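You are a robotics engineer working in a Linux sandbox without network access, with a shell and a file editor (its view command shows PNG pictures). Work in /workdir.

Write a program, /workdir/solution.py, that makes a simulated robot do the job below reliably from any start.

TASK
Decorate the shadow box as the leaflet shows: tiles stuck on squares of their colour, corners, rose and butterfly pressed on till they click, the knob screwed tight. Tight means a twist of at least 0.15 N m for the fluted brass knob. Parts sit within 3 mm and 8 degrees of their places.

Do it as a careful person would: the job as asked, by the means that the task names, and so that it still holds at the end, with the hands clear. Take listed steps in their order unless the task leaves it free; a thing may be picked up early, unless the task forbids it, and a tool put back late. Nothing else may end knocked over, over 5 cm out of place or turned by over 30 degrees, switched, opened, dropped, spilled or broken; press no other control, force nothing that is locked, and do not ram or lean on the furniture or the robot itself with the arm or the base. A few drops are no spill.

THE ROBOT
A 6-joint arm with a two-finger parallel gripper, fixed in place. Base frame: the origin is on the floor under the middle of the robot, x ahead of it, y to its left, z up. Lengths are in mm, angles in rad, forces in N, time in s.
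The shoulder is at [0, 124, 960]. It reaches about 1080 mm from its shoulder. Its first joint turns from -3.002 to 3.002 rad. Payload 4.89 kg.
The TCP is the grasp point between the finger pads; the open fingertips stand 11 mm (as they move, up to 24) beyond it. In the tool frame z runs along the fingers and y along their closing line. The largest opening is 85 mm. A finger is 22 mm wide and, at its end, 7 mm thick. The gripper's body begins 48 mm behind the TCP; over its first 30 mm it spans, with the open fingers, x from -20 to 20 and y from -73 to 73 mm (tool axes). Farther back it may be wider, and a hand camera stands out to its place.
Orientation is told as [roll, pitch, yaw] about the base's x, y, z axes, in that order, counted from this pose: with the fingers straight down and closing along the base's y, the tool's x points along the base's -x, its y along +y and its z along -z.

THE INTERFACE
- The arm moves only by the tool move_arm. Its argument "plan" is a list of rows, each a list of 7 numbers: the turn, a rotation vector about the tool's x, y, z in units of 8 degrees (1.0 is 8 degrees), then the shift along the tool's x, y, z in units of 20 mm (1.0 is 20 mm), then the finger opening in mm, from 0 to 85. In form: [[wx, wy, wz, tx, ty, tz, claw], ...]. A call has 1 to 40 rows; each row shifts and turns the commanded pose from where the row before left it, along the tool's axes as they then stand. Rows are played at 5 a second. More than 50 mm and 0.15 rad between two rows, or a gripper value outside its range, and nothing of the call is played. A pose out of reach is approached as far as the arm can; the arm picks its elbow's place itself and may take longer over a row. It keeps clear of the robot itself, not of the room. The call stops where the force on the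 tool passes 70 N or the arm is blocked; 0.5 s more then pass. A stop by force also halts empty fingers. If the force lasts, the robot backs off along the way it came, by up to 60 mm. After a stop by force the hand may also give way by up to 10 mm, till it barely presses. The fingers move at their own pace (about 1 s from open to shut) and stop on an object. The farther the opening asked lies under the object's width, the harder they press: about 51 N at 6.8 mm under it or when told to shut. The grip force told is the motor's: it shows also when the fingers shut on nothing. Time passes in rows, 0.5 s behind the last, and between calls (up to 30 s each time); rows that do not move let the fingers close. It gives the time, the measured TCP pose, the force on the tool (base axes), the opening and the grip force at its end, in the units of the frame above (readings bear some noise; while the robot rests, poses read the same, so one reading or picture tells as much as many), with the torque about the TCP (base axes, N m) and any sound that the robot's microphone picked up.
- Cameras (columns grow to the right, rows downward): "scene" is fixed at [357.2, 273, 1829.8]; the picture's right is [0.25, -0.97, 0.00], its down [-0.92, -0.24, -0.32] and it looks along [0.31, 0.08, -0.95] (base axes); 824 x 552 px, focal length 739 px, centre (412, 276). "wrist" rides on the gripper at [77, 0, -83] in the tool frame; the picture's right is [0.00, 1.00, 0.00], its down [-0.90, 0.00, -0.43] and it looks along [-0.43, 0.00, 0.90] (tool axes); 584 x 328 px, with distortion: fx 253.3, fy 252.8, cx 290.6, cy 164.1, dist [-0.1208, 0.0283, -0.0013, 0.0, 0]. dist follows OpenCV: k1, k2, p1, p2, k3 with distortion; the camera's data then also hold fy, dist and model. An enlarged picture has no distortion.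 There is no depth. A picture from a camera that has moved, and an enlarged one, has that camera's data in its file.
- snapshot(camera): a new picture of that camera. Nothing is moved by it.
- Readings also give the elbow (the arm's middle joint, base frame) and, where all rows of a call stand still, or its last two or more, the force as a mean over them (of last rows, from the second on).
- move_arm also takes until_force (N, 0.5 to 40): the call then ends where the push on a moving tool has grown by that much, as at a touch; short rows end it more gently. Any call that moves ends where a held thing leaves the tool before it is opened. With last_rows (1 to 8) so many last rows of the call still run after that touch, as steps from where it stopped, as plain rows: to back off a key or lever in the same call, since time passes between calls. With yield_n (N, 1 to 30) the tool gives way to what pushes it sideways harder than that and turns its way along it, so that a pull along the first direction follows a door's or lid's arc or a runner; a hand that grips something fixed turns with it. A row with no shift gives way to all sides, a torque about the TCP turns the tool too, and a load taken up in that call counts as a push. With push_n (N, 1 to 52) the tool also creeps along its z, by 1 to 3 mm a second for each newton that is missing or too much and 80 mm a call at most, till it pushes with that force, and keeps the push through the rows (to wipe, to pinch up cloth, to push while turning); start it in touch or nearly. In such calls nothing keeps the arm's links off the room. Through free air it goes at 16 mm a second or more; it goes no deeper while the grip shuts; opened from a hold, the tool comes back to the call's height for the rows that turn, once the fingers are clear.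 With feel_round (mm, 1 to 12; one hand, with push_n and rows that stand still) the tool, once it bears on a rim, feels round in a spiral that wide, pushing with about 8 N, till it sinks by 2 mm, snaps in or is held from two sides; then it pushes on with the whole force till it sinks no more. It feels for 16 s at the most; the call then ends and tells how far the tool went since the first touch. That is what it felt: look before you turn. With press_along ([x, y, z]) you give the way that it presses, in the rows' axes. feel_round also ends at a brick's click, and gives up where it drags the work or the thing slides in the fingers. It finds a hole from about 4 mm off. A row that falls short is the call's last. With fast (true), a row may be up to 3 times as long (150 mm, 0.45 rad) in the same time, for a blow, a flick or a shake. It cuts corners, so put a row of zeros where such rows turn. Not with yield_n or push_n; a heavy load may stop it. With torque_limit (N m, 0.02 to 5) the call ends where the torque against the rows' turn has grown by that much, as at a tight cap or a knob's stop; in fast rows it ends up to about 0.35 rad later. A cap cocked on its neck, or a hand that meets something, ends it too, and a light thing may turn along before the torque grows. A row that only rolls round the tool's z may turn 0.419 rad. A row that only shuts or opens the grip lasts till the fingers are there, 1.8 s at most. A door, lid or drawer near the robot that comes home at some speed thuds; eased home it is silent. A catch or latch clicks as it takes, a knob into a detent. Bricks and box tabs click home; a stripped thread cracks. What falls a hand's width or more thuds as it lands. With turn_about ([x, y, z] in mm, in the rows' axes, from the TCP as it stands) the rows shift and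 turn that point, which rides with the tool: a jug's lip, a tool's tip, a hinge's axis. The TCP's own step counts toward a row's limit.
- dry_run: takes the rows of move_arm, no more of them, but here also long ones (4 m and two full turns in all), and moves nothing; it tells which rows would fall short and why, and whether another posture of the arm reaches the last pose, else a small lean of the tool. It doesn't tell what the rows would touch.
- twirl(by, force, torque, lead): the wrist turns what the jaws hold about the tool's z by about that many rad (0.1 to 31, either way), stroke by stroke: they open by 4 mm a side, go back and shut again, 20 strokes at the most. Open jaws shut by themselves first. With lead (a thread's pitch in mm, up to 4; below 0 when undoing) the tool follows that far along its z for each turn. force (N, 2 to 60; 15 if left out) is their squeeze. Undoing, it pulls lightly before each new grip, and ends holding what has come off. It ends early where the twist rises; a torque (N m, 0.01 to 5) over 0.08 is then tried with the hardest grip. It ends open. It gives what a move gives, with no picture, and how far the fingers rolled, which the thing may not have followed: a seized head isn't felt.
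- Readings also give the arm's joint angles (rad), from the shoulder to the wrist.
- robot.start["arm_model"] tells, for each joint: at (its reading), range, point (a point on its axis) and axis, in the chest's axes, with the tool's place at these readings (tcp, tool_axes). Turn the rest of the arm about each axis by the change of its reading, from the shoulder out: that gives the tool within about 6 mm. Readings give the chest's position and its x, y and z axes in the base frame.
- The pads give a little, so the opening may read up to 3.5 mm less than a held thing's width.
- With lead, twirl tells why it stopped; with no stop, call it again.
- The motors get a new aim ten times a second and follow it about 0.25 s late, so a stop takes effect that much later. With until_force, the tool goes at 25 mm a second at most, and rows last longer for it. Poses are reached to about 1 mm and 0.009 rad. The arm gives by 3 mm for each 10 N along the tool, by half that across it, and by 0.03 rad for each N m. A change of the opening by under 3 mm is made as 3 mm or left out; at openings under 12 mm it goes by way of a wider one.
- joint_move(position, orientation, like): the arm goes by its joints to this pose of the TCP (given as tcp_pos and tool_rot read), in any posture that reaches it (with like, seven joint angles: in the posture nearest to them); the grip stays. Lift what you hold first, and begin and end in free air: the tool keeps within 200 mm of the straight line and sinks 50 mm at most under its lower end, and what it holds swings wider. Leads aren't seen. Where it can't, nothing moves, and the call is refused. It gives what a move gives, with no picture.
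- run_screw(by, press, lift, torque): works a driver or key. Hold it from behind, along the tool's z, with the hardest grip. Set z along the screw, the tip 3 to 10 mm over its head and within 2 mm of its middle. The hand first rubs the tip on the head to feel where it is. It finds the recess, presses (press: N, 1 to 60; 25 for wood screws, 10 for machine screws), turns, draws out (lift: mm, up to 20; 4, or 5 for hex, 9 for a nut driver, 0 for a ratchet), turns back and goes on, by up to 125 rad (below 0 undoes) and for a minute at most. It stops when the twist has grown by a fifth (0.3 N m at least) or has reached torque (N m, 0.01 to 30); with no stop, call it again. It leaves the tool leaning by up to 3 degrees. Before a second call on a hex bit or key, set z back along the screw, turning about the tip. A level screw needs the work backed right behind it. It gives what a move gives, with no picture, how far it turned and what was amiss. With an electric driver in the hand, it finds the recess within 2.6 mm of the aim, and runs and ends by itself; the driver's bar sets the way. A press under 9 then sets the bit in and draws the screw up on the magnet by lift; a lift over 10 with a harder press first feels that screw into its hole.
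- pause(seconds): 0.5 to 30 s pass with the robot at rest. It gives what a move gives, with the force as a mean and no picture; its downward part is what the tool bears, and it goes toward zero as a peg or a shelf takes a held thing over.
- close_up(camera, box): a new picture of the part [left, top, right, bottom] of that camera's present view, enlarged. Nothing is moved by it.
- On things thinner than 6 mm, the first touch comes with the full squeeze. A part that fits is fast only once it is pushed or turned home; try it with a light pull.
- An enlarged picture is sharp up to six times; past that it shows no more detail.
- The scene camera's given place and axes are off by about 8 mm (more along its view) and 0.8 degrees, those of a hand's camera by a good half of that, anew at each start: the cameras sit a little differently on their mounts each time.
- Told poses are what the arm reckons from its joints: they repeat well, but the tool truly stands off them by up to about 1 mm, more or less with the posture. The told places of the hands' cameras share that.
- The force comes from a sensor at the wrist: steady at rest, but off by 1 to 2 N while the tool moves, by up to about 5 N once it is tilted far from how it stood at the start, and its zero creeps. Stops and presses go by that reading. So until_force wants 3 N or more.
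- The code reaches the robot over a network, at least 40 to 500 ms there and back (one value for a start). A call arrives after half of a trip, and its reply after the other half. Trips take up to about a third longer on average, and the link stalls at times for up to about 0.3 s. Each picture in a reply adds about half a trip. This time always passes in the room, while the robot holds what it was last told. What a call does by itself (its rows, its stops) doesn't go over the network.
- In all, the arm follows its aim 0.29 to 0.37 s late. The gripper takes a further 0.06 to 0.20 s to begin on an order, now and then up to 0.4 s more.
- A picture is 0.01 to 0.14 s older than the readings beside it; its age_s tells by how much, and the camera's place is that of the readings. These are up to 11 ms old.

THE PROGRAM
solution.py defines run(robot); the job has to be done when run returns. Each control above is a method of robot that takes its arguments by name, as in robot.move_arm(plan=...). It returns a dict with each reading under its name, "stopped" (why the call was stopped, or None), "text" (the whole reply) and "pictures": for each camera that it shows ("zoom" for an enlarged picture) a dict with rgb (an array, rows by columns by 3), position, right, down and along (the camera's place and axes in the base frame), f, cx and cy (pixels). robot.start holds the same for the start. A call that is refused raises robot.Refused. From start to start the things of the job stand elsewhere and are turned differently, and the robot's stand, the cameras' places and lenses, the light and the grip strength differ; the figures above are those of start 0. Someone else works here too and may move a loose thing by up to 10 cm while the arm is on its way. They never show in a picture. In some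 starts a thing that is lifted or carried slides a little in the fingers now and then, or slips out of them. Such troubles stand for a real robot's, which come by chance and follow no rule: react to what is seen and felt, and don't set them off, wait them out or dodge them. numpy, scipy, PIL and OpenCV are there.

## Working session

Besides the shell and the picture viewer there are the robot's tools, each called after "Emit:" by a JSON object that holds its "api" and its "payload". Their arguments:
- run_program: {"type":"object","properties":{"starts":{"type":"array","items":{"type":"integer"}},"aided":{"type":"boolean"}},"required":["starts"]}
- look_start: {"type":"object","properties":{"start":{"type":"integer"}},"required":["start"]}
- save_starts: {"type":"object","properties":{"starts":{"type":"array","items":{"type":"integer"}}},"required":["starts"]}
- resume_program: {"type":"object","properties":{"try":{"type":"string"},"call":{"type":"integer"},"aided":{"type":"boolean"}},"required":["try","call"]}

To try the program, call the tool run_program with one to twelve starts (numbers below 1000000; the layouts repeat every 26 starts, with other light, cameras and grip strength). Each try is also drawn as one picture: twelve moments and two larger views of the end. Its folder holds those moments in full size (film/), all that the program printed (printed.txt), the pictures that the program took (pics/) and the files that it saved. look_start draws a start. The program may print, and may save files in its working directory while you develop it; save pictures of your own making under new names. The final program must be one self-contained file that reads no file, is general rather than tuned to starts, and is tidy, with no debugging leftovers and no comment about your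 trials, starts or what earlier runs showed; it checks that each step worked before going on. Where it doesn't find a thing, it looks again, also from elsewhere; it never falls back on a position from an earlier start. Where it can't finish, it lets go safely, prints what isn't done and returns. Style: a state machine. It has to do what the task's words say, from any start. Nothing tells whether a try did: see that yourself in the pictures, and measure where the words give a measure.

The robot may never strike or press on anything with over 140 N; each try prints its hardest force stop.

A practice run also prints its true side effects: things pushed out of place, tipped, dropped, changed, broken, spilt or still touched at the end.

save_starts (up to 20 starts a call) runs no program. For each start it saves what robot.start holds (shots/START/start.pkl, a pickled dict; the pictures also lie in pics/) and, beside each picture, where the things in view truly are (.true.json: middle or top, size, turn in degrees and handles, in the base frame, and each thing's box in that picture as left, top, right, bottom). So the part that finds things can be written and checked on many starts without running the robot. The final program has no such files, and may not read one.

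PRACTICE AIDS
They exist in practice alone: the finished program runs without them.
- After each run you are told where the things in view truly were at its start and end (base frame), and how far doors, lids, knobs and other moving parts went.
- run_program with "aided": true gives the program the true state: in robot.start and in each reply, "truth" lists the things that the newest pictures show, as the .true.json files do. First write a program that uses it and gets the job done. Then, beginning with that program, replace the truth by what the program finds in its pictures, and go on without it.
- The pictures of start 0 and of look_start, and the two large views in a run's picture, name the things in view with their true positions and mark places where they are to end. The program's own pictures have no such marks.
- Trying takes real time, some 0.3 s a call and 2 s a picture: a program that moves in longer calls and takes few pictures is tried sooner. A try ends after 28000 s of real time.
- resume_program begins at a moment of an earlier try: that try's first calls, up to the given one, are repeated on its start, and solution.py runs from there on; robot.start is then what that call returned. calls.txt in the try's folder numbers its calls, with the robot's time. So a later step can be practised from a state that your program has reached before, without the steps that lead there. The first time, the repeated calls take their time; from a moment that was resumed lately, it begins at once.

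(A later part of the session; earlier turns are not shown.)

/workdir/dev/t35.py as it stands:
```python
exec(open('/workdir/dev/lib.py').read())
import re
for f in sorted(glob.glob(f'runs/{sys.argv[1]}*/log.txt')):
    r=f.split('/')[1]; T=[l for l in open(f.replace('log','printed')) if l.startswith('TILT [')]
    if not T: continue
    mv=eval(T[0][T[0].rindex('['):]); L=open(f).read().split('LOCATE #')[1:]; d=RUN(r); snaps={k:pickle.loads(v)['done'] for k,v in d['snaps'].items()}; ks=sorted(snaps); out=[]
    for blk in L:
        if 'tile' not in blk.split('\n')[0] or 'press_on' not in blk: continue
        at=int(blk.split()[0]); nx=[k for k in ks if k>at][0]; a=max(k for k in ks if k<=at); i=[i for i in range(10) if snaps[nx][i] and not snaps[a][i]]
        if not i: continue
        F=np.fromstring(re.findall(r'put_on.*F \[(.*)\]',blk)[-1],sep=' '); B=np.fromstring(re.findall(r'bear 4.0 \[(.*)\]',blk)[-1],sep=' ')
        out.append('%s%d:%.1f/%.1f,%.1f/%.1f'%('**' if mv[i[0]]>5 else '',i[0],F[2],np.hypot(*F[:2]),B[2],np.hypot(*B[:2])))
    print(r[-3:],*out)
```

Emit:
{"api": "run_program", "payload": {"starts": [323,324,325,326,327,328,329,330,331,332,333,334], "aided": true}}

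```text
start 323: the program ran to its end; ended at 2012 s after 1053 calls; force stops 0; side effects: none; picture: runs/059_start323/film.png
truly, at the start (base frame, mm): gessoed shadow box middle [558.0, 451.0, 758.0], turned -95.0 degrees; teal pearl tile middle [607.0, 275.0, 740.0], turned -63.0 degrees; pink pearl tile middle [562.0, 212.0, 743.0], turned 119.0 degrees; teal pearl tile middle [591.0, 123.0, 743.0], turned 147.0 degrees; pink pearl tile middle [687.0, 83.0, 743.0], turned -129.0 degrees; teal pearl tile middle [490.0, 102.0, 743.0], turned 169.0 degrees; pink pearl tile middle [745.0, 128.0, 739.0], turned -65.0 degrees; teal pearl tile middle [686.0, 224.0, 743.0], turned 170.0 degrees; pink pearl tile middle [509.0, 276.0, 740.0], turned -51.0 degrees; teal pearl tile middle [531.0, 53.0, 734.0], turned -175.0 degrees; pink pearl tile middle [508.0, 156.0, 743.0], turned -40.0 degrees; filigree corner middle [447.0, 861.0, 736.0], turned -115.0 degrees; filigree corner middle [436.0, 763.0, 742.0], turned -172.0 degrees; filigree corner middle [554.0, 876.0, 736.0], turned 180.0 degrees; filigree corner middle [433.0, 688.0, 740.0], turned 108.0 degrees; brass keyhole trim middle [717.0, 780.0, 742.0], turned -97.0 degrees
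truly, at the end (base frame, mm): gessoed shadow box middle [558.0, 452.0, 758.0], turned -95.0 degrees; teal pearl tile middle [452.0, 431.0, 770.0], turned 86.0 degrees; pink pearl tile middle [596.0, 553.0, 771.0], turned 86.0 degrees; teal pearl tile middle [626.0, 551.0, 770.0], turned 176.0 degrees; pink pearl tile middle [451.0, 401.0, 771.0], turned -94.0 degrees; teal pearl tile middle [458.0, 491.0, 770.0], turned 175.0 degrees; pink pearl tile middle [536.0, 558.0, 771.0], turned -95.0 degrees; teal pearl tile middle [567.0, 556.0, 771.0], turned 175.0 degrees; pink pearl tile middle [460.0, 521.0, 771.0], turned 85.0 degrees; teal pearl tile middle [506.0, 560.0, 771.0], turned -95.0 degrees; pink pearl tile middle [454.0, 461.0, 770.0], turned 86.0 degrees; filigree corner middle [448.0, 359.0, 772.0], turned -4.0 degrees; filigree corner middle [651.0, 342.0, 772.0], turned 86.0 degrees; filigree corner middle [465.0, 562.0, 772.0], turned -93.0 degrees; filigree corner middle [668.0, 546.0, 772.0], turned 177.0 degrees; brass keyhole trim middle [660.0, 444.0, 770.0], turned -94.0 degrees
The box is decorated.
SCORE ok
TILT [58] [1, 1, 1, 1, 2, 1, 1, 1, 1, 1]

start 324: the program ran to its end; ended at 1894 s after 950 calls; force stops 0; side effects: none; picture: runs/059_start324/film.png
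truly, at the start (base frame, mm): gessoed shadow box middle [570.0, 409.0, 758.0], turned -7.0 degrees; teal pearl tile middle [611.0, 230.0, 739.0], turned -140.0 degrees; pink pearl tile middle [698.0, 232.0, 739.0], turned 12.0 degrees; teal pearl tile middle [653.0, 23.0, 743.0], turned 14.0 degrees; pink pearl tile middle [728.0, 64.0, 743.0], turned -18.0 degrees; teal pearl tile middle [611.0, 51.0, 743.0], turned 94.0 degrees; pink pearl tile middle [604.0, 118.0, 743.0], turned -117.0 degrees; teal pearl tile middle [464.0, 178.0, 743.0], turned -119.0 degrees; pink pearl tile middle [678.0, 162.0, 743.0], turned -69.0 degrees; teal pearl tile middle [705.0, 13.0, 740.0], turned -103.0 degrees; pink pearl tile middle [495.0, 34.0, 743.0], turned 162.0 degrees; filigree corner middle [617.0, 840.0, 736.0], turned -3.0 degrees; filigree corner middle [467.0, 725.0, 744.0], turned 170.0 degrees; filigree corner middle [454.0, 636.0, 746.0], turned -50.0 degrees; filigree corner middle [543.0, 663.0, 744.0], turned 180.0 degrees; brass keyhole trim middle [782.0, 743.0, 734.0], turned 141.0 degrees
truly, at the end (base frame, mm): gessoed shadow box middle [568.0, 411.0, 758.0], turned -7.0 degrees; teal pearl tile middle [473.0, 484.0, 771.0], turned 172.0 degrees; pink pearl tile middle [463.0, 395.0, 770.0], turned -98.0 degrees; teal pearl tile middle [466.0, 424.0, 770.0], turned 82.0 degrees; pink pearl tile middle [469.0, 454.0, 770.0], turned 82.0 degrees; teal pearl tile middle [526.0, 313.0, 770.0], turned 83.0 degrees; pink pearl tile middle [496.0, 317.0, 771.0], turned -97.0 degrees; teal pearl tile middle [585.0, 306.0, 771.0], turned -98.0 degrees; pink pearl tile middle [615.0, 303.0, 770.0], turned -97.0 degrees; teal pearl tile middle [458.0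, 364.0, 770.0], turned 83.0 degrees; pink pearl tile middle [556.0, 310.0, 771.0], turned 173.0 degrees; filigree corner middle [454.0, 322.0, 772.0], turned -8.0 degrees; filigree corner middle [656.0, 297.0, 772.0], turned 84.0 degrees; filigree corner middle [479.0, 525.0, 772.0], turned -96.0 degrees; filigree corner middle [682.0, 500.0, 772.0], turned 173.0 degrees; brass keyhole trim middle [580.0, 514.0, 770.0], turned -7.0 degrees
The box is decorated.
SCORE ok
TILT [72] [1, 2, 1, 1, 1, 1, 1, 1, 1, 2]

start 325: the program ran to its end; ended at 1811 s after 988 calls; force stops 0; side effects: sb tile5 broken; picture: runs/059_start325/film.png
truly, at the start (base frame, mm): gessoed shadow box middle [657.0, -82.0, 758.0], turned -2.0 degrees; teal pearl tile middle [720.0, -288.0, 743.0], turned -116.0 degrees; pink pearl tile middle [661.0, -323.0, 743.0], turned 152.0 degrees; teal pearl tile middle [822.0, -485.0, 740.0], turned -61.0 degrees; pink pearl tile middle [599.0, -444.0, 743.0], turned 5.0 degrees; teal pearl tile middle [808.0, -397.0, 743.0], turned 59.0 degrees; pink pearl tile middle [836.0, -353.0, 740.0], turned -71.0 degrees; teal pearl tile middle [792.0, -312.0, 743.0], turned -154.0 degrees; pink pearl tile middle [538.0, -413.0, 738.0], turned 170.0 degrees; teal pearl tile middle [716.0, -403.0, 743.0], turned 53.0 degrees; pink pearl tile middle [604.0, -383.0, 743.0], turned -30.0 degrees; filigree corner middle [552.0, 271.0, 746.0], turned -2.0 degrees; filigree corner middle [728.0, 324.0, 736.0], turned 96.0 degrees; filigree corner middle [627.0, 245.0, 744.0], turned 161.0 degrees; filigree corner middle [542.0, 146.0, 742.0], turned 26.0 degrees; brass keyhole trim middle [758.0, 130.0, 742.0], turned 40.0 degrees
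truly, at the end (base frame, mm): gessoed shadow box middle [658.0, -81.0, 758.0], turned -2.0 degrees; teal pearl tile middle [685.0, -186.0, 770.0], turned -92.0 degrees; pink pearl tile middle [556.0, -47.0, 770.0], turned 178.0 degrees; teal pearl tile middle [557.0, -18.0, 771.0], turned -92.0 degrees; pink pearl tile middle [714.0, -187.0, 771.0], turned 88.0 degrees; teal pearl tile middle [554.0, -78.0, 771.0], turned -2.0 degrees; pink pearl tile middle [-8706.0, 4397.0, -59999.0], turned 107.0 degrees; teal pearl tile middle [553.0, -138.0, 770.0], turned 88.0 degrees; pink pearl tile middle [655.0, -184.0, 770.0], turned 178.0 degrees; teal pearl tile middle [625.0, -182.0, 771.0], turned 88.0 degrees; pink pearl tile middle [595.0, -182.0, 770.0], turned -2.0 degrees; filigree corner middle [553.0, -180.0, 772.0], turned -2.0 degrees; filigree corner middle [757.0, -187.0, 772.0], turned 88.0 degrees; filigree corner middle [764.0, 17.0, 772.0], turned 178.0 degrees; filigree corner middle [560.0, 24.0, 772.0], turned -92.0 degrees; brass keyhole trim middle [661.0, 22.0, 770.0], turned -2.0 degrees
AIM: the arm did not get there (stopped in row 10: the held thing left the tool; the commanded pose is now the measured one)
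The box is decorated.
SCORE ok
TILT [73] [1, 29, 1, 1, 1, 1, 1, 1, 1, 1]

start 326: the program ran to its end; ended at 1749 s after 964 calls; force stops 0; side effects: none; picture: runs/059_start326/film.png
truly, at the start (base frame, mm): gessoed shadow box middle [510.0, 391.0, 758.0], turned -92.0 degrees; teal pearl tile middle [404.0, 135.0, 743.0], turned 13.0 degrees; pink pearl tile middle [652.0, 193.0, 743.0], turned -68.0 degrees; teal pearl tile middle [591.0, 73.0, 743.0], turned -32.0 degrees; pink pearl tile middle [526.0, 4.0, 734.0], turned 27.0 degrees; teal pearl tile middle [698.0, 122.0, 734.0], turned 7.0 degrees; pink pearl tile middle [415.0, 45.0, 743.0], turned 33.0 degrees; teal pearl tile middle [552.0, 206.0, 743.0], turned 62.0 degrees; pink pearl tile middle [472.0, 216.0, 743.0], turned 168.0 degrees; teal pearl tile middle [537.0, 48.0, 743.0], turned 9.0 degrees; pink pearl tile middle [675.0, 80.0, 743.0], turned 6.0 degrees; filigree corner middle [439.0, 735.0, 744.0], turned -90.0 degrees; filigree corner middle [439.0, 677.0, 744.0], turned 0.0 degrees; filigree corner middle [550.0, 829.0, 736.0], turned -76.0 degrees; filigree corner middle [476.0, 613.0, 744.0], turned 173.0 degrees; brass keyhole trim middle [606.0, 726.0, 742.0], turned 164.0 degrees
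truly, at the end (base frame, mm): gessoed shadow box middle [509.0, 391.0, 758.0], turned -92.0 degrees; teal pearl tile middle [514.0, 493.0, 771.0], turned -2.0 degrees; pink pearl tile middle [405.0, 333.0, 771.0], turned -91.0 degrees; teal pearl tile middle [452.0, 496.0, 770.0], turned -2.0 degrees; pink pearl tile middle [542.0, 493.0, 770.0], turned 88.0 degrees; teal pearl tile middle [406.0, 363.0, 770.0], turned 88.0 degrees; pink pearl tile middle [405.0, 394.0, 770.0], turned 88.0 degrees; teal pearl tile middle [573.0, 493.0, 770.0], turned 89.0 degrees; pink pearl tile middle [408.0, 454.0, 770.0], turned -91.0 degrees; teal pearl tile middle [407.0, 425.0, 771.0], turned 179.0 degrees; pink pearl tile middle [483.0, 495.0, 771.0], turned -2.0 degrees; filigree corner middle [405.0, 292.0, 772.0], turned -1.0 degrees; filigree corner middle [609.0, 286.0, 772.0], turned 87.0 degrees; filigree corner middle [410.0, 496.0, 772.0], turned -91.0 degrees; filigree corner middle [614.0, 490.0, 772.0], turned 179.0 degrees; brass keyhole trim middle [612.0, 388.0, 770.0], turned -91.0 degrees
The box is decorated.
SCORE ['teal 2.3/0/0']

start 327: the program ran to its end; ended at 2238 s after 1003 calls; force stops 0; side effects: none; picture: runs/059_start327/film.png
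truly, at the start (base frame, mm): gessoed shadow box middle [574.0, 469.0, 758.0], turned -93.0 degrees; teal pearl tile middle [461.0, 265.0, 743.0], turned 52.0 degrees; pink pearl tile middle [608.0, 217.0, 743.0], turned 97.0 degrees; teal pearl tile middle [537.0, 131.0, 743.0], turned 148.0 degrees; pink pearl tile middle [708.0, 139.0, 743.0], turned 87.0 degrees; teal pearl tile middle [467.0, 108.0, 743.0], turned 22.0 degrees; pink pearl tile middle [590.0, 105.0, 743.0], turned 31.0 degrees; teal pearl tile middle [684.0, 277.0, 740.0], turned 116.0 degrees; pink pearl tile middle [628.0, 268.0, 742.0], turned -11.0 degrees; teal pearl tile middle [510.0, 182.0, 743.0], turned 99.0 degrees; pink pearl tile middle [638.0, 72.0, 743.0], turned 159.0 degrees; filigree corner middle [461.0, 795.0, 744.0], turned 101.0 degrees; filigree corner middle [510.0, 677.0, 744.0], turned -147.0 degrees; filigree corner middle [602.0, 789.0, 744.0], turned -57.0 degrees; filigree corner middle [627.0, 887.0, 736.0], turned 23.0 degrees; brass keyhole trim middle [711.0, 736.0, 742.0], turned -32.0 degrees
truly, at the end (base frame, mm): gessoed shadow box middle [575.0, 470.0, 758.0], turned -93.0 degrees; teal pearl tile middle [641.0, 570.0, 770.0], turned -3.0 degrees; pink pearl tile middle [611.0, 572.0, 771.0], turned 87.0 degrees; teal pearl tile middle [521.0, 577.0, 771.0], turned 176.0 degrees; pink pearl tile middle [476.0, 536.0, 770.0], turned 87.0 degrees; teal pearl tile middle [470.0, 447.0, 771.0], turned 87.0 degrees; pink pearl tile middle [473.0, 476.0, 771.0], turned -3.0 degrees; teal pearl tile middle [473.0, 506.0, 770.0], turned -93.0 degrees; pink pearl tile middle [469.0, 416.0, 771.0], turned -3.0 degrees; teal pearl tile middle [580.0, 574.0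, 771.0], turned 87.0 degrees; pink pearl tile middle [552.0, 575.0, 770.0], turned 177.0 degrees; filigree corner middle [671.0, 363.0, 772.0], turned 86.0 degrees; filigree corner middle [682.0, 567.0, 772.0], turned 176.0 degrees; filigree corner middle [479.0, 578.0, 772.0], turned -92.0 degrees; filigree corner middle [467.0, 374.0, 772.0], turned -2.0 degrees; brass keyhole trim middle [678.0, 465.0, 770.0], turned -93.0 degrees
PICK: the corner is not where it was
The box is decorated.
SCORE ok
TILT [54] [1, 2, 1, 1, 1, 1, 1, 1, 2, 1]

start 328: the program ran to its end; ended at 1961 s after 1071 calls; force stops 0; side effects: none; picture: runs/059_start328/film.png
truly, at the start (base frame, mm): gessoed shadow box middle [562.0, 362.0, 758.0], turned -86.0 degrees; teal pearl tile middle [507.0, 173.0, 742.0], turned 57.0 degrees; pink pearl tile middle [624.0, 185.0, 734.0], turned 102.0 degrees; teal pearl tile middle [684.0, 74.0, 743.0], turned -40.0 degrees; pink pearl tile middle [706.0, -25.0, 743.0], turned 87.0 degrees; teal pearl tile middle [737.0, 26.0, 740.0], turned 100.0 degrees; pink pearl tile middle [490.0, 54.0, 743.0], turned -95.0 degrees; teal pearl tile middle [443.0, 56.0, 740.0], turned -152.0 degrees; pink pearl tile middle [441.0, 139.0, 739.0], turned 54.0 degrees; teal pearl tile middle [637.0, -39.0, 739.0], turned 150.0 degrees; pink pearl tile middle [564.0, -46.0, 734.0], turned 61.0 degrees; filigree corner middle [428.0, 739.0, 737.0], turned 87.0 degrees; filigree corner middle [469.0, 664.0, 744.0], turned -141.0 degrees; filigree corner middle [623.0, 782.0, 736.0], turned 59.0 degrees; filigree corner middle [643.0, 557.0, 744.0], turned -97.0 degrees; brass keyhole trim middle [799.0, 672.0, 734.0], turned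 43.0 degrees
truly, at the end (base frame, mm): gessoed shadow box middle [561.0, 365.0, 758.0], turned -86.0 degrees; teal pearl tile middle [554.0, 468.0, 771.0], turned 4.0 degrees; pink pearl tile middle [463.0, 299.0, 771.0], turned -176.0 degrees; teal pearl tile middle [613.0, 472.0, 770.0], turned 4.0 degrees; pink pearl tile middle [459.0, 359.0, 771.0], turned 94.0 degrees; teal pearl tile middle [459.0, 327.0, 770.0], turned -176.0 degrees; pink pearl tile middle [524.0, 467.0, 771.0], turned -86.0 degrees; teal pearl tile middle [455.0, 388.0, 770.0], turned -85.0 degrees; pink pearl tile middle [454.0, 418.0, 770.0], turned 94.0 degrees; teal pearl tile middle [492.0, 464.0, 771.0], turned 94.0 degrees; pink pearl tile middle [583.0, 470.0, 771.0], turned 4.0 degrees; filigree corner middle [669.0, 270.0, 772.0], turned 95.0 degrees; filigree corner middle [655.0, 473.0, 772.0], turned -175.0 degrees; filigree corner middle [466.0, 256.0, 772.0], turned 4.0 degrees; filigree corner middle [452.0, 460.0, 772.0], turned -84.0 degrees; brass keyhole trim middle [664.0, 372.0, 770.0], turned -86.0 degrees
CHECK: the pink tile does not sit in its place
PICK: the keyhole trim is not where it was
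The box is decorated.
SCORE ok
TILT [72] [2, 1, 1, 1, 1, 1, 1, 1, 2, 1]

start 329: the program ran to its end; ended at 1757 s after 954 calls; force stops 0; side effects: none; picture: runs/059_start329/film.png
truly, at the start (base frame, mm): gessoed shadow box middle [545.0, -325.0, 758.0], turned -136.0 degrees; teal pearl tile middle [480.0, -502.0, 734.0], turned -54.0 degrees; pink pearl tile middle [262.0, -440.0, 741.0], turned -76.0 degrees; teal pearl tile middle [425.0, -620.0, 743.0], turned 151.0 degrees; pink pearl tile middle [335.0, -604.0, 743.0], turned 148.0 degrees; teal pearl tile middle [275.0, -566.0, 743.0], turned 139.0 degrees; pink pearl tile middle [287.0, -482.0, 743.0], turned 171.0 degrees; teal pearl tile middle [409.0, -480.0, 743.0], turned -112.0 degrees; pink pearl tile middle [362.0, -450.0, 743.0], turned 152.0 degrees; teal pearl tile middle [223.0, -503.0, 743.0], turned 180.0 degrees; pink pearl tile middle [419.0, -675.0, 743.0], turned 14.0 degrees; filigree corner middle [696.0, -22.0, 744.0], turned 122.0 degrees; filigree corner middle [807.0, 2.0, 736.0], turned -155.0 degrees; filigree corner middle [889.0, -76.0, 736.0], turned 139.0 degrees; filigree corner middle [749.0, -90.0, 744.0], turned -14.0 degrees; brass keyhole trim middle [855.0, -258.0, 741.0], turned 144.0 degrees
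truly, at the end (base frame, mm): gessoed shadow box middle [544.0, -323.0, 758.0], turned -136.0 degrees; teal pearl tile middle [451.0, -269.0, 770.0], turned 44.0 degrees; pink pearl tile middle [429.0, -291.0, 770.0], turned -136.0 degrees; teal pearl tile middle [577.0, -209.0, 771.0], turned 134.0 degrees; pink pearl tile middle [639.0, -274.0, 770.0], turned 134.0 degrees; teal pearl tile middle [619.0, -253.0, 771.0], turned 134.0 degrees; pink pearl tile middle [473.0, -250.0, 770.0], turned 134.0 degrees; teal pearl tile middle [495.0, -228.0, 771.0], turned -136.0 degrees; pink pearl tile middle [516.0, -207.0, 771.0], turned -136.0 degrees; teal pearl tile middle [660.0, -295.0, 771.0], turned -136.0 degrees; pink pearl tile middle [597.0, -230.0, 771.0], turned 44.0 degrees; filigree corner middle [542.0, -467.0, 772.0], turned 42.0 degrees; filigree corner middle [547.0, -179.0, 772.0], turned -135.0 degrees; filigree corner middle [688.0, -326.0, 772.0], turned 133.0 degrees; filigree corner middle [400.0, -320.0, 772.0], turned -46.0 degrees; brass keyhole trim middle [615.0, -398.0, 770.0], turned -136.0 degrees
The box is decorated.
SCORE ok
TILT [72] [1, 1, 2, 1, 1, 1, 1, 1, 1, 1]

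start 330: the program ran to its end; ended at 1738 s after 978 calls; force stops 0; side effects: none; picture: runs/059_start330/film.png
truly, at the start (base frame, mm): gessoed shadow box middle [564.0, 405.0, 758.0], turned -89.0 degrees; teal pearl tile middle [437.0, 90.0, 738.0], turned -173.0 degrees; pink pearl tile middle [438.0, 206.0, 739.0], turned 30.0 degrees; teal pearl tile middle [653.0, 73.0, 743.0], turned -140.0 degrees; pink pearl tile middle [717.0, 104.0, 743.0], turned -65.0 degrees; teal pearl tile middle [627.0, 14.0, 740.0], turned -55.0 degrees; pink pearl tile middle [668.0, 141.0, 743.0], turned -50.0 degrees; teal pearl tile middle [614.0, 224.0, 741.0], turned 169.0 degrees; pink pearl tile middle [577.0, 164.0, 743.0], turned 55.0 degrees; teal pearl tile middle [490.0, 82.0, 743.0], turned 173.0 degrees; pink pearl tile middle [532.0, 124.0, 743.0], turned -81.0 degrees; filigree corner middle [444.0, 662.0, 744.0], turned 88.0 degrees; filigree corner middle [631.0, 648.0, 744.0], turned 129.0 degrees; filigree corner middle [488.0, 816.0, 736.0], turned -156.0 degrees; filigree corner middle [574.0, 766.0, 744.0], turned -98.0 degrees; brass keyhole trim middle [745.0, 682.0, 740.0], turned -5.0 degrees
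truly, at the end (base frame, mm): gessoed shadow box middle [563.0, 406.0, 758.0], turned -89.0 degrees; teal pearl tile middle [502.0, 508.0, 770.0], turned -179.0 degrees; pink pearl tile middle [459.0, 404.0, 770.0], turned 91.0 degrees; teal pearl tile middle [620.0, 511.0, 770.0], turned -89.0 degrees; pink pearl tile middle [462.0, 345.0, 770.0], turned 2.0 degrees; teal pearl tile middle [561.0, 510.0, 770.0], turned 0.0 degrees; pink pearl tile middle [458.0, 465.0, 770.0], turned 1.0 degrees; teal pearl tile middle [459.0, 434.0, 770.0], turned 91.0 degrees; pink pearl tile middle [591.0, 510.0, 770.0], turned 91.0 degrees; teal pearl tile middle [461.0, 374.0, 770.0], turned -179.0 degrees; pink pearl tile middle [531.0, 509.0, 770.0], turned -89.0 degrees; filigree corner middle [463.0, 302.0, 772.0], turned -1.0 degrees; filigree corner middle [667.0, 307.0, 772.0], turned 91.0 degrees; filigree corner middle [662.0, 511.0, 772.0], turned 179.0 degrees; filigree corner middle [459.0, 506.0, 772.0], turned -87.0 degrees; brass keyhole trim middle [666.0, 409.0, 770.0], turned -89.0 degrees
The box is decorated.
SCORE ok
TILT [66] [1, 1, 1, 1, 2, 1, 1, 1, 1, 1]

start 331: the program ran to its end; ended at 1822 s after 969 calls; force stops 0; side effects: none; picture: runs/059_start331/film.png
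truly, at the start (base frame, mm): gessoed shadow box middle [515.0, 382.0, 758.0], turned -9.0 degrees; teal pearl tile middle [641.0, 195.0, 743.0], turned -86.0 degrees; pink pearl tile middle [384.0, 158.0, 734.0], turned 178.0 degrees; teal pearl tile middle [665.0, 58.0, 743.0], turned -101.0 degrees; pink pearl tile middle [424.0, 105.0, 743.0], turned 142.0 degrees; teal pearl tile middle [700.0, 140.0, 734.0], turned 124.0 degrees; pink pearl tile middle [538.0, 137.0, 743.0], turned -168.0 degrees; teal pearl tile middle [549.0, 200.0, 743.0], turned -60.0 degrees; pink pearl tile middle [467.0, 208.0, 743.0], turned 9.0 degrees; teal pearl tile middle [647.0, 127.0, 743.0], turned -27.0 degrees; pink pearl tile middle [548.0, 37.0, 743.0], turned 101.0 degrees; filigree corner middle [419.0, 718.0, 744.0], turned 60.0 degrees; filigree corner middle [395.0, 615.0, 744.0], turned 169.0 degrees; filigree corner middle [572.0, 738.0, 744.0], turned -40.0 degrees; filigree corner middle [487.0, 834.0, 736.0], turned 50.0 degrees; brass keyhole trim middle [645.0, 680.0, 742.0], turned -90.0 degrees
truly, at the end (base frame, mm): gessoed shadow box middle [512.0, 383.0, 758.0], turned -9.0 degrees; teal pearl tile middle [466.0, 286.0, 771.0], turned -99.0 degrees; pink pearl tile middle [415.0, 429.0, 771.0], turned -99.0 degrees; teal pearl tile middle [410.0, 398.0, 771.0], turned -9.0 degrees; pink pearl tile middle [547.0, 273.0, 770.0], turned 171.0 degrees; teal pearl tile middle [420.0, 458.0, 770.0], turned 171.0 degrees; pink pearl tile middle [496.0, 281.0, 770.0], turned 171.0 degrees; teal pearl tile middle [526.0, 276.0, 770.0], turned -99.0 degrees; pink pearl tile middle [406.0, 369.0, 770.0], turned 81.0 degrees; teal pearl tile middle [401.0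, 340.0, 770.0], turned -9.0 degrees; pink pearl tile middle [437.0, 290.0, 770.0], turned 81.0 degrees; filigree corner middle [597.0, 266.0, 772.0], turned 80.0 degrees; filigree corner middle [629.0, 467.0, 772.0], turned 172.0 degrees; filigree corner middle [428.0, 500.0, 772.0], turned -99.0 degrees; filigree corner middle [395.0, 298.0, 772.0], turned -8.0 degrees; brass keyhole trim middle [528.0, 484.0, 770.0], turned -9.0 degrees
PICK: the corner is not where it was
PICK: the arm did not get there (stopped in row 5: the held thing left the tool; the commanded pose is now the measured one)
The box is decorated.
SCORE ok
TILT [72] [1, 1, 1, 1, 1, 1, 1, 1, 1, 8]

start 332: the program ran to its end; ended at 1975 s after 971 calls; force stops 0; side effects: none; picture: runs/059_start332/film.png
truly, at the start (base frame, mm): gessoed shadow box middle [558.0, 392.0, 758.0], turned -91.0 degrees; teal pearl tile middle [506.0, 215.0, 743.0], turned -175.0 degrees; pink pearl tile middle [573.0, 215.0, 743.0], turned 64.0 degrees; teal pearl tile middle [641.0, 114.0, 743.0], turned 156.0 degrees; pink pearl tile middle [710.0, 135.0, 743.0], turned -37.0 degrees; teal pearl tile middle [467.0, 67.0, 743.0], turned -95.0 degrees; pink pearl tile middle [594.0, 40.0, 743.0], turned -161.0 degrees; teal pearl tile middle [482.0, 173.0, 743.0], turned -1.0 degrees; pink pearl tile middle [618.0, 219.0, 743.0], turned -62.0 degrees; teal pearl tile middle [590.0, 87.0, 743.0], turned -90.0 degrees; pink pearl tile middle [514.0, 3.0, 734.0], turned 170.0 degrees; filigree corner middle [461.0, 671.0, 744.0], turned -38.0 degrees; filigree corner middle [463.0, 830.0, 736.0], turned 66.0 degrees; filigree corner middle [545.0, 835.0, 736.0], turned 75.0 degrees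; filigree corner middle [543.0, 663.0, 744.0], turned 180.0 degrees; brass keyhole trim middle [740.0, 726.0, 740.0], turned 117.0 degrees
truly, at the end (base frame, mm): gessoed shadow box middle [558.0, 393.0, 758.0], turned -91.0 degrees; teal pearl tile middle [561.0, 496.0, 770.0], turned 179.0 degrees; pink pearl tile middle [456.0, 396.0, 770.0], turned 89.0 degrees; teal pearl tile middle [502.0, 498.0, 770.0], turned 179.0 degrees; pink pearl tile middle [591.0, 495.0, 770.0], turned -1.0 degrees; teal pearl tile middle [456.0, 426.0, 770.0], turned -1.0 degrees; pink pearl tile middle [531.0, 497.0, 770.0], turned 179.0 degrees; teal pearl tile middle [454.0, 365.0, 771.0], turned 89.0 degrees; pink pearl tile middle [455.0, 336.0, 771.0], turned -91.0 degrees; teal pearl tile middle [621.0, 495.0, 771.0], turned -91.0 degrees; pink pearl tile middle [457.0, 455.0, 770.0], turned -91.0 degrees; filigree corner middle [459.0, 498.0, 772.0], turned -91.0 degrees; filigree corner middle [658.0, 289.0, 772.0], turned 88.0 degrees; filigree corner middle [454.0, 294.0, 772.0], turned -1.0 degrees; filigree corner middle [663.0, 493.0, 772.0], turned 179.0 degrees; brass keyhole trim middle [661.0, 390.0, 770.0], turned -91.0 degrees
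PICK: the corner is not where it was
The box is decorated.
SCORE ok
TILT [66] [2, 1, 1, 1, 1, 1, 1, 2, 1, 2]

start 333: the program ran to its end; ended at 1754 s after 940 calls; force stops 0; side effects: none; picture: runs/059_start333/film.png
truly, at the start (base frame, mm): gessoed shadow box middle [619.0, 154.0, 758.0], turned -85.0 degrees; teal pearl tile middle [491.0, -198.0, 739.0], turned 170.0 degrees; pink pearl tile middle [611.0, -50.0, 743.0], turned -80.0 degrees; teal pearl tile middle [556.0, -199.0, 743.0], turned -68.0 degrees; pink pearl tile middle [735.0, -108.0, 743.0], turned -98.0 degrees; teal pearl tile middle [788.0, -167.0, 740.0], turned -59.0 degrees; pink pearl tile middle [746.0, -228.0, 743.0], turned 39.0 degrees; teal pearl tile middle [492.0, -85.0, 740.0], turned -56.0 degrees; pink pearl tile middle [680.0, -22.0, 739.0], turned -92.0 degrees; teal pearl tile middle [625.0, -238.0, 740.0], turned 139.0 degrees; pink pearl tile middle [549.0, -249.0, 734.0], turned -16.0 degrees; filigree corner middle [480.0, 447.0, 740.0], turned 106.0 degrees; filigree corner middle [582.0, 578.0, 736.0], turned 145.0 degrees; filigree corner middle [675.0, 528.0, 745.0], turned -138.0 degrees; filigree corner middle [589.0, 416.0, 744.0], turned -57.0 degrees; brass keyhole trim middle [847.0, 479.0, 734.0], turned 14.0 degrees
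truly, at the end (base frame, mm): gessoed shadow box middle [619.0, 154.0, 758.0], turned -85.0 degrees; teal pearl tile middle [519.0, 115.0, 771.0], turned 95.0 degrees; pink pearl tile middle [640.0, 260.0, 770.0], turned -85.0 degrees; teal pearl tile middle [514.0, 176.0, 771.0], turned 4.0 degrees; pink pearl tile middle [581.0, 255.0, 771.0], turned -85.0 degrees; teal pearl tile middle [610.0, 257.0, 770.0], turned -85.0 degrees; pink pearl tile middle [516.0, 147.0, 770.0], turned 5.0 degrees; teal pearl tile middle [671.0, 262.0, 770.0], turned -86.0 degrees; pink pearl tile middle [512.0, 206.0, 771.0], turned 94.0 degrees; teal pearl tile middle [552.0, 252.0, 771.0], turned -175.0 degrees; pink pearl tile middle [522.0, 86.0, 771.0], turned 94.0 degrees; filigree corner middle [525.0, 44.0, 772.0], turned 5.0 degrees; filigree corner middle [729.0, 61.0, 772.0], turned 95.0 degrees; filigree corner middle [712.0, 264.0, 772.0], turned -174.0 degrees; filigree corner middle [509.0, 248.0, 772.0], turned -85.0 degrees; brass keyhole trim middle [722.0, 163.0, 770.0], turned -86.0 degrees
The box is decorated.
SCORE ok
TILT [72] [2, 1, 1, 1, 1, 2, 1, 2, 1, 1]

start 334: the program ran to its end; ended at 1788 s after 935 calls; force stops 0; side effects: none; picture: runs/059_start334/film.png
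truly, at the start (base frame, mm): gessoed shadow box middle [513.0, 438.0, 758.0], turned -88.0 degrees; teal pearl tile middle [472.0, 262.0, 743.0], turned -27.0 degrees; pink pearl tile middle [407.0, 233.0, 743.0], turned -2.0 degrees; teal pearl tile middle [642.0, 142.0, 743.0], turned 3.0 degrees; pink pearl tile middle [510.0, 79.0, 743.0], turned 162.0 degrees; teal pearl tile middle [672.0, 192.0, 743.0], turned 91.0 degrees; pink pearl tile middle [642.0, 83.0, 743.0], turned 86.0 degrees; teal pearl tile middle [447.0, 220.0, 743.0], turned 26.0 degrees; pink pearl tile middle [389.0, 168.0, 734.0], turned -90.0 degrees; teal pearl tile middle [627.0, 186.0, 743.0], turned -20.0 degrees; pink pearl tile middle [593.0, 59.0, 739.0], turned 14.0 degrees; filigree corner middle [435.0, 785.0, 744.0], turned -90.0 degrees; filigree corner middle [498.0, 667.0, 744.0], turned 48.0 degrees; filigree corner middle [440.0, 878.0, 736.0], turned -77.0 degrees; filigree corner middle [530.0, 764.0, 744.0], turned 119.0 degrees; brass keyhole trim middle [672.0, 779.0, 742.0], turned 104.0 degrees
truly, at the end (base frame, mm): gessoed shadow box middle [512.0, 440.0, 758.0], turned -87.0 degrees; teal pearl tile middle [568.0, 546.0, 770.0], turned -87.0 degrees; pink pearl tile middle [412.0, 376.0, 770.0], turned 3.0 degrees; teal pearl tile middle [447.0, 541.0, 770.0], turned 3.0 degrees; pink pearl tile middle [409.0, 436.0, 771.0], turned -177.0 degrees; teal pearl tile middle [506.0, 543.0, 770.0], turned 92.0 degrees; pink pearl tile middle [537.0, 545.0, 770.0], turned 93.0 degrees; teal pearl tile middle [410.0, 406.0, 770.0], turned 93.0 degrees; pink pearl tile middle [477.0, 542.0, 771.0], turned -87.0 degrees; teal pearl tile middle [407.0, 466.0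, 771.0], turned 93.0 degrees; pink pearl tile middle [406.0, 496.0, 770.0], turned 93.0 degrees; filigree corner middle [609.0, 547.0, 772.0], turned -176.0 degrees; filigree corner middle [415.0, 333.0, 772.0], turned 2.0 degrees; filigree corner middle [405.0, 537.0, 772.0], turned -86.0 degrees; filigree corner middle [618.0, 343.0, 772.0], turned 92.0 degrees; brass keyhole trim middle [614.0, 445.0, 770.0], turned -87.0 degrees
The box is decorated.
SCORE ok
TILT [66] [1, 1, 1, 1, 2, 2, 2, 1, 2, 1]
```

```bash
cd /workdir; python dev/t35.py 059; python dev/t35.py 046; cat dev/stick.py; cat dev/tiles.py
```

```text
323 9:4.8/1.2,2.8/0.5 3:4.6/0.7,4.5/0.5 4:6.0/1.5,2.8/0.6 2:6.2/1.8,2.8/0.2 6:4.6/1.3,2.7/0.3 1:6.3/1.4,2.9/0.4 0:4.5/1.6,3.1/0.3 8:6.8/2.4,2.8/0.2 5:4.6/0.7,3.0/0.3 7:4.5/1.2,2.8/0.5
324 8:4.9/0.7,2.9/0.2 9:6.7/1.5,2.9/0.1 7:4.8/1.0,3.2/0.3 5:4.8/1.1,3.2/0.5 1:4.8/1.5,3.3/0.8 6:4.5/1.5,2.7/0.4 4:4.7/1.3,2.8/0.7 2:4.8/0.9,3.2/0.5 3:6.1/0.4,3.5/0.2 0:4.6/1.4,3.5/0.5
325 3:5.1/1.3,3.6/0.8 9:4.7/0.6,2.8/0.7 8:6.3/1.5,2.9/0.8 **1:5.3/2.0,3.2/0.5 6:4.6/1.4,2.7/0.7 0:5.2/0.9,3.0/0.5 7:6.5/0.8,2.8/0.5 2:4.8/0.9,3.0/0.5 4:5.2/0.7,3.1/0.3 5:4.8/3.1,3.4/0.8
327 9:4.5/1.8,3.2/0.3 4:6.1/0.9,3.1/0.3 3:6.1/1.5,3.3/0.3 7:4.6/0.9,3.5/0.3 1:5.9/1.1,3.2/0.2 5:5.7/1.5,3.0/0.3 2:4.5/1.1,2.8/0.8 0:5.6/0.8,2.9/0.5 6:4.6/1.2,3.3/0.2 8:4.6/1.0,3.1/0.4
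328 9:5.6/1.2,3.3/0.4 7:4.8/0.9,2.8/0.2 3:5.9/0.8,2.7/0.4 4:6.2/2.1,2.8/0.1 2:4.5/0.7,3.0/0.4 0:4.6/1.1,3.2/0.3 5:4.9/0.9,2.8/0.7 6:4.8/0.6,2.9/0.4 8:4.7/1.3,2.8/0.5 1:5.7/1.2,2.9/0.4
329 6:5.1/1.0,3.6/0.1 3:4.7/1.8,3.2/0.2 8:5.2/1.5,3.0/0.1 4:4.5/0.8,2.8/0.2 2:4.9/0.9,2.9/0.4 1:4.7/1.1,2.9/0.9 9:5.2/1.0,2.9/0.4 0:4.9/1.5,3.2/0.6 5:5.1/1.2,3.3/0.5 7:5.3/1.4,2.9/0.5
330 8:5.0/0.7,2.9/0.7 3:4.6/1.2,3.1/0.4 1:6.2/1.7,3.1/0.4 4:5.7/1.6,3.2/0.7 6:4.9/1.9,3.1/0.6 5:5.3/0.9,3.6/0.4 2:6.0/2.3,2.8/0.3 7:5.1/0.8,3.2/1.2 9:5.1/0.9,3.5/0.6 0:6.2/1.3,2.7/0.7
331 **9:5.5/1.4,2.9/0.3 7:4.7/1.3,3.7/0.4 8:6.7/2.4,3.6/0.7 6:4.6/2.2,3.0/0.4 0:4.5/2.1,3.5/0.8 5:4.6/1.1,3.6/0.5 3:4.8/2.1,3.4/0.6 4:6.0/1.3,3.0/0.7 2:5.9/1.7,3.0/0.6 1:5.3/0.9,3.6/1.1
332 9:5.8/1.3,3.5/0.5 7:4.6/0.4,3.5/0.1 3:6.4/2.3,3.0/1.0 1:5.5/0.9,3.2/0.3 5:6.5/2.8,3.5/0.5 4:6.5/1.6,3.5/1.7 2:6.9/1.9,4.0/0.7 0:5.7/1.6,3.3/0.1 6:4.9/1.1,3.5/0.5 8:5.0/1.1,2.8/0.3
333 6:5.9/1.6,3.4/0.5 3:4.8/2.7,3.1/0.2 1:4.7/1.7,3.4/0.9 9:4.9/1.3,3.6/0.7 4:6.1/2.9,3.3/0.7 2:4.6/1.2,3.5/0.1 0:6.0/1.1,2.9/0.2 5:4.9/1.2,3.8/0.7 7:6.1/1.4,2.8/0.7 8:5.8/2.4,4.0/0.9
334 9:6.3/1.1,3.3/0.7 4:6.0/1.1,4.0/1.5 7:4.6/1.4,2.9/0.2 2:5.8/0.6,3.2/0.7 0:5.8/0.8,2.9/0.6 3:5.4/1.2,2.9/0.9 1:5.9/1.5,2.8/0.4 5:6.5/1.8,3.0/1.1 6:5.0/1.5,3.0/0.4 8:5.9/1.5,3.3/0.5

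CAP=3000
_survey=Job.survey
def _s(j):
    r=_survey(j); b=j.bench
    b.places=b.places[:10]
    return r
Job.survey=_s
TREAT=[('tip',f) for f in (3,5,2,7.5,3,5,2,7.5,3,5)]; DONE=[]
def _tip(j):
    arm=j.arm; arm.grip(0)
    axes=swing(arm.aim[:3,2],-UP)@arm.aim[:3,:3]; tool=frame(apply(j.seat,(9+tip_length(0))*UP),axes)
    arm.approach(shifted(tool,10*UP)); arm.approach(shifted(tool,2*UP)); arm.rest(); arm.tare()
def _to(arm,f):
    for k in range(20):
        if arm.force[2]>f-1: break
        arm.play([shifted(arm.aim,-(0.35 if f<9 else 1.5)*UP)]*3)
def _f(j):
    h=j.hand; arm=j.arm; how,f=TREAT[len(DONE)%10]; note=''
    if how=='gripped':
        h.set_tile(j.seat); arm.bear(f); arm.play([shifted(arm.aim,1.5*arm.pose[:3,1]*[1,1,0])]*3); arm.bear(4)
    else:
        tool=j.seat@inverse(h.held); arm.approach(shifted(tool,18*UP)); arm.settle(shifted(tool,2*UP))
    y=arm.pose[:3,1]*[1,1,0]; j.part.pose=j.seat
    if how=='side':
        arm.grip(28); b=arm.aim
        for d in (3,3.6,4.2,4.8,0,-1.5,-2.2,-2.9,-3.5,0): arm.play([shifted(b,d*y)]*6)
    h.let_go(20)
    if how in('tip','down','shove'):
        _tip(j); _to(arm,f); arm.rest(4)
        if how=='down': arm.bear(5); arm.rest(4)
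        if how=='shove': arm.play([shifted(arm.aim,1.5*y)]*3)
        note='[%.1f/%.1f]'%(arm.force[2],np.linalg.norm(arm.force[:2]))
        arm.move(shifted(arm.aim,30*UP),step=5)
    arm.grip(70); DONE.append((note,j.place)); j.place.done=True; j.effort=0
    return State.CHOOSE
Job.fasten=_f
def _score(job):
    b=job.bench; arm=job.arm; K=arm.kinematics; box=b.box
    def read():
        arm.claw=85; arm.move(*job.planner.route(job.planner.vantages(b.box[:3,3],420)[0]))
        ts=_truths(job,b.box,[(-103,-60),(60,-103),(-103,60),(-60,-103)]); tb=[t for t in ts if 'gessoed' in t['name']][0]; box=frame((*tb['centre'][:2],tb['foot_top_z'][0]+36),yaw=np.radians(tb['yaw']))
        return [min(np.linalg.norm(apply(box@p.seat,(0,0,4.5))-t['centre']) for t in ts) for how,p in DONE]
    before=read()
    tool=min([box@frame((103,0,5),rotation(UP*(k+.5)*np.pi)@np.diag([-1,1,-1])) for k in range(2)],key=lambda t:abs(K.roll(t)))
    arm.claw=70; job.hand.carry(shifted(tool,60*UP)); arm.move(tool,step=10); arm.grip(30); held=inverse(tool)@box
    up=shifted(box,170*UP-130*b.desk[:3,0]); arm.move(shifted(tool,60*UP),up@inverse(held),step=10)
    arm.play([up@frame(axes=rotation(unit([1,-1,0])*np.radians(a)))@inverse(held) for a in [*range(0,51,3),*[51]*6,*range(51,-1,-3)]])
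    arm.move(shifted(tool,60*UP),shifted(tool,15*UP),step=10); arm.feel(-25*UP,8); arm.grip(70); arm.move(shifted(tool,60*UP))
    print('TILT',' '.join('%s:%.0f>%.0f'%(how,x,y) for (how,p),x,y in zip(DONE,before,read())))
import re,glob,sys,numpy as np
num=lambda s:[float(x) for x in re.findall(r'-?\d+\.?\d*',s)]
rows=[]
for f in sorted(glob.glob(f'/workdir/runs/{sys.argv[1]}*/log.txt')):
    for blk in open(f).read().split('\nLOCATE')[1:]:
        if 'tile' not in blk.split('\n')[0] or 'press_on' not in blk: continue
        a,b=blk.split('FASTEN')[:2]; fit=r'fit\[(\d+)\] #\d+ %s agree (\S+) d\(tool\) \[(.*?)\]'
        h=re.findall(fit%'TILE_SHAPE',a)[-2:]; s=max(re.findall(fit%'TILE_\\w+',b)[:2],key=lambda x:float(x[1])); bx=re.findall(fit%'BOX_TOP',a)[-1]; b2=re.findall(fit%'BOX_TOP',b)[0]
        po=num(re.findall(r'put_on \[(.*?)\]',b)[0]); pr=num(re.findall(r'press_on (\S+)',b)[0])[0]; e=num(s[2])[:2]
        rows.append(e+[po[2]-pr])
        if np.hypot(*e)>float(sys.argv[2]) or po[2]-pr>1.3: print(f.split('/')[-2][-3:],h[0][0],'seat',e,s[1],'| level',h[0][1],num(h[0][2])[0],'sunk',h[-1][1],num(h[-1][2])[::2],'| dz %.1f'%(po[2]-pr),'put',po[:2],'| box',bx[1],num(bx[2])[:2],b2[1],num(b2[2])[:2])
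r=np.array(rows); print(len(r),r.mean(0).round(2),r.std(0).round(2))Traceback (most recent call last):
  File "/workdir/dev/t35.py", line 6, in <module>
    mv=eval(T[0][T[0].rindex('['):]); L=open(f).read().split('LOCATE #')[1:]; d=RUN(r); snaps={k:pickle.loads(v)['done'] for k,v in d['snaps'].items()}; ks=sorted(snaps); out=[]
                                                                                ~~~^^^
  File "<string>", line 19, in RUN
IndexError: list index out of range
```

```bash
cd /workdir; grep "^TILT" runs/03*/printed.txt runs/04[1-5]*/printed.txt | cut -c6-260; for r in runs/04[1-5]*; do grep -H "^TREAT" $r/solution.py | cut -c6-220; done | awk -F: '!s[substr($1,1,3)]++'; awk '/LOCATE/{n++} n==4' runs/059_start325/log.txt | cut -c1-170;  awk '/LOCATE/{n++} n==1' runs/059_start331/log.txt | cut -c1-170
```

```text
033_start142/printed.txt:TILT tip[4.8/0.8]:1>1 shove[16.0/5.8]:1>29 side:1>28 tip[7.3/1.9]:1>1 down[4.7/1.9]:1>1 tip[2.9/0.5]:1>2 tip[2.4/0.5]:1>2 drop:1>31 shove[4.8/3.0]:1>1 gripped:1>1
033_start169/printed.txt:TILT tip[5.5/1.1]:1>2 shove[15.1/3.5]:1>29 side:1>1 tip[7.1/1.4]:1>1 down[4.7/1.6]:1>30 tip[2.7/0.2]:1>1 tip[1.1/0.0]:1>1 drop:1>29 shove[6.4/3.6]:1>1 gripped:1>1
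033_start175/printed.txt:TILT tip[5.7/0.9]:1>1 shove[17.3/6.5]:1>1 side:1>30 tip[8.5/2.1]:1>1 down[4.9/1.9]:1>1 tip[2.3/0.3]:1>1 tip[1.7/0.4]:1>1 drop:1>30 shove[4.8/2.7]:1>1 gripped:1>30
033_start195/printed.txt:TILT tip[5.5/1.0]:1>4 shove[15.2/3.0]:2>62 side:1>33 tip[7.9/1.7]:2>8 down[6.4/1.3]:1>9 tip[2.4/0.8]:1>9 tip[2.2/0.5]:1>9 drop:1>30 shove[6.3/3.9]:1>3 gripped:1>7
033_start201/printed.txt:TILT tip[5.4/0.4]:1>1 shove[15.1/5.9]:1>30 side:1>29 tip[8.1/1.7]:1>1 down[5.6/3.0]:1>1 tip[2.5/0.7]:1>2 tip[2.1/0.2]:1>1 drop:1>30 shove[4.8/2.8]:1>28 gripped:2>2
034_start142/printed.txt:TILT shove[16.8/5.9]:1>1 gripped:1>1 shove[17.6/5.6]:1>1 gripped:1>1 shove[15.0/6.6]:1>1 gripped:1>1 shove[18.9/7.0]:1>1 gripped:1>2 shove[15.5/2.8]:1>1 gripped:1>1
034_start169/printed.txt:TILT shove[15.8/3.9]:1>2 gripped:1>1 shove[15.2/3.9]:1>1 gripped:1>2 shove[14.2/3.3]:2>2 gripped:1>1 shove[13.7/2.9]:1>1 gripped:1>1 shove[16.8/7.5]:1>2 gripped:1>1
034_start175/printed.txt:TILT shove[17.9/3.7]:1>1 gripped:1>1 shove[17.8/7.3]:2>1 gripped:1>2 shove[19.6/6.4]:2>1 gripped:1>1 shove[16.5/2.1]:1>1 gripped:3>1 shove[16.7/2.7]:1>1 gripped:1>2
034_start201/printed.txt:TILT shove[17.6/8.6]:1>1 gripped:2>1 shove[18.6/5.9]:1>1 gripped:1>1 shove[19.1/7.2]:1>1 gripped:1>1 shove[13.6/1.4]:2>1 gripped:2>1 shove[14.9/1.1]:1>2 gripped:1>1
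035_start181/printed.txt:TILT [1, 1, 1, 1, 2, 1, 2, 2, 1, 1]
035_start185/printed.txt:TILT [1, 1, 1, 1, 1, 2, 1, 1, 2, 1]
035_start187/printed.txt:TILT [13, 2, 0, 0, 0, 0, 0, 0, 11, 1]
035_start189/printed.txt:TILT [1, 1, 1, 1, 1, 1, 1, 1, 1, 2]
035_start190/printed.txt:TILT [3, 2, 2, 1, 1, 2, 2, 2, 1, 2]
036_start187/printed.txt:TILT [2.4/0.8]:0>0 [4.8/0.4]:1>0 [2.6/0.5]:1>1 [6.9/1.9]:1>1 [2.8/0.2]:2>2 [5.1/1.0]:0>0 [1.2/0.5]:0>1 [7.8/1.4]:0>1 [2.0/0.6]:1>1 [5.4/1.7]:1>1
036_start213/printed.txt:TILT [2.8/0.5]:0>1 [4.5/0.8]:0>1 [2.3/0.3]:0>0 [8.5/1.4]:0>0 [2.5/0.0]:0>0 [5.0/0.9]:2>1 [2.6/0.3]:0>0 [6.5/0.9]:1>2 [2.6/0.5]:1>1 [5.0/0.8]:1>1
036_start220/printed.txt:TILT [2.8/0.3]:1>1 [5.0/0.9]:1>1 [1.6/0.1]:1>1 [7.6/2.1]:1>30 [2.8/0.4]:1>1 [5.3/0.7]:1>1 [1.9/0.2]:1>1 [7.5/1.1]:1>1 [2.6/0.5]:1>1 [5.3/1.2]:1>1
036_start221/printed.txt:TILT [2.9/0.9]:1>1 [4.7/0.8]:1>1 [2.5/0.1]:1>1 [7.3/2.4]:1>2 [2.4/1.0]:1>1 [5.2/0.4]:1>1 [1.7/0.3]:1>1 [7.7/2.2]:1>1 [2.7/0.5]:1>1 [5.4/1.0]:1>1
036_start227/printed.txt:TILT [2.3/0.3]:2>2 [5.2/1.4]:1>1 [2.6/0.7]:1>2 [7.9/1.6]:1>1 [2.8/0.3]:2>2 [5.5/1.3]:1>1 [2.9/0.8]:1>1 [8.4/1.7]:2>1 [2.6/0.3]:1>1 [5.1/0.6]:1>1
036_start239/printed.txt:TILT [2.4/0.6]:1>1 [4.3/1.0]:1>1 [1.5/0.2]:1>1 [5.1/0.8]:2>2 [2.3/0.5]:1>1 [4.4/0.7]:2>1 [2.6/0.4]:3>3 [4.8/0.5]:2>2 [2.8/0.3]:3>3 [5.1/0.4]:2>3
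038_start182/printed.txt:TILT stopped stopped in row 7: the held thing left the tool; the commande
LOCATE #181 pink tile
   locate[27] #185 pink tile agree 0.97 [ 832.6 -352.2  735.8] yaw 23 tilt 24.9 | truth d [-1.47  0.82 -0.11] yaw 93.7 tilt 26
   grasp open 31.0 lean 25 tooltilt 9 roll -0.9 slack 46
   fit[28] #188 TILE_TOP agree 0.71 d(tool) [-0.13 -0.19  0.06] [ 0.2 -0.   0.5] | truth d [-1.28  0.69 -0.2 ] yaw 3.1 tilt 26
   took w 21.9 [ 8.59  0.   27.51]
  AIM #193 
  LAY_DOWN #193 
LOCATE #27 pink tile
   locate[0] #31 pink tile agree 0.97 [424.3 104.  739. ] yaw 52 tilt 0.0 | truth d [ 0.33 -1.03  0.5 ] yaw -89.6 tilt 0
   grasp open 31.0 lean 0 tooltilt 0 roll 0.6 slack 558
   fit[1] #34 TILE_TOP agree 1.00 d(tool) [ 0.23 -0.04  0.  ] [ 0.  -0.  -0.1] | truth d [ 0.12 -0.91  0.5 ] yaw 0.6 tilt 0
   took w 21.9 [ 0.43  0.   25.54]
  AIM #39 
   fit[2] #41 BOX_TOP agree 0.91 d(tool) [ 0.33  0.04 -0.  ] [-0.  0. -0.] | truth d [-0.05 -1.11  8.04] yaw -0.4 tilt 0
   fit[3] #42 DOT agree 0.95 d(tool) [-0.38  0.29  0.  ] [-0.  0. -0.] 
   fit[4] #43 TILE_SHAPE agree 1.00 d(tool) [-0.2  0.   0. ] [ 0. -0.  0.] | truth d [ 0.51 -0.54 -0.08] yaw -89.3 tilt 0
   fit[5] #43 TILE_SHAPE agree 1.00 d(tool) [-0.77 -0.    0.78] [ 0. -0.  0.] | truth d [ 1.08 -0.63 -0.86] yaw -89.3 tilt 0
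  FASTEN #43 
   put_on [-0.45  0.72  0.38] F [-1.11 -0.93  5.53]
  PRESS #55 
   bear 12.0 [-2.64 -1.21 12.21] z 798.5
   bear 4.0 [-0.09 -0.33  2.88] z 798.6
   press_on -0.28
   fit[6] #76 BOX_TOP agree 0.91 d(tool) [ 0.64 -0.12 -0.  ] [-0. -0. -0.] | truth d [-0.28 -0.9   8.04] yaw -0.3 tilt 0
   fit[7] #77 TILE_SHAPE agree 0.58 d(tool) [ 0.11  1.25 -0.  ] [0.  0.  0.6] | truth d [ 0.31 -0.02 -0.41] yaw -89.9 tilt 0
   fit[8] #77 TILE_TOP agree 0.88 d(tool) [ 0.14  0.61 -0.  ] [-0. -0. -1.] | truth d [ 0.17 -0.64 -0.41] yaw 1.7 tilt 0grep: runs/04[1-5]*/printed.txt: No such file or directory
grep: runs/04[1-5]*/solution.py: No such file or directory
```

```bash
cd /workdir; ls; ls start0/pics shots | head -30; ls tmp | head -80
```

```text
__pycache__
dev
log.txt
pics
runs
shots
solution.py
src
start0
tmp
shots:
0
1
10
1000
1001
1002
1003
1004
1005
1006
1007
1008
1009
1010
1011
1012
1013
1014
1015
1016
1017
1018
1019
1020
1021
1022
1023
1024
1025
a.png
b.png
desks.pkl
e.py
k.txt
log.txt
m0.png
m1.png
m2.png
m3.png
m4.png
relief.pkl
rows.npy
src_024
src_027
src_035
src_046
src_058
t.py
```

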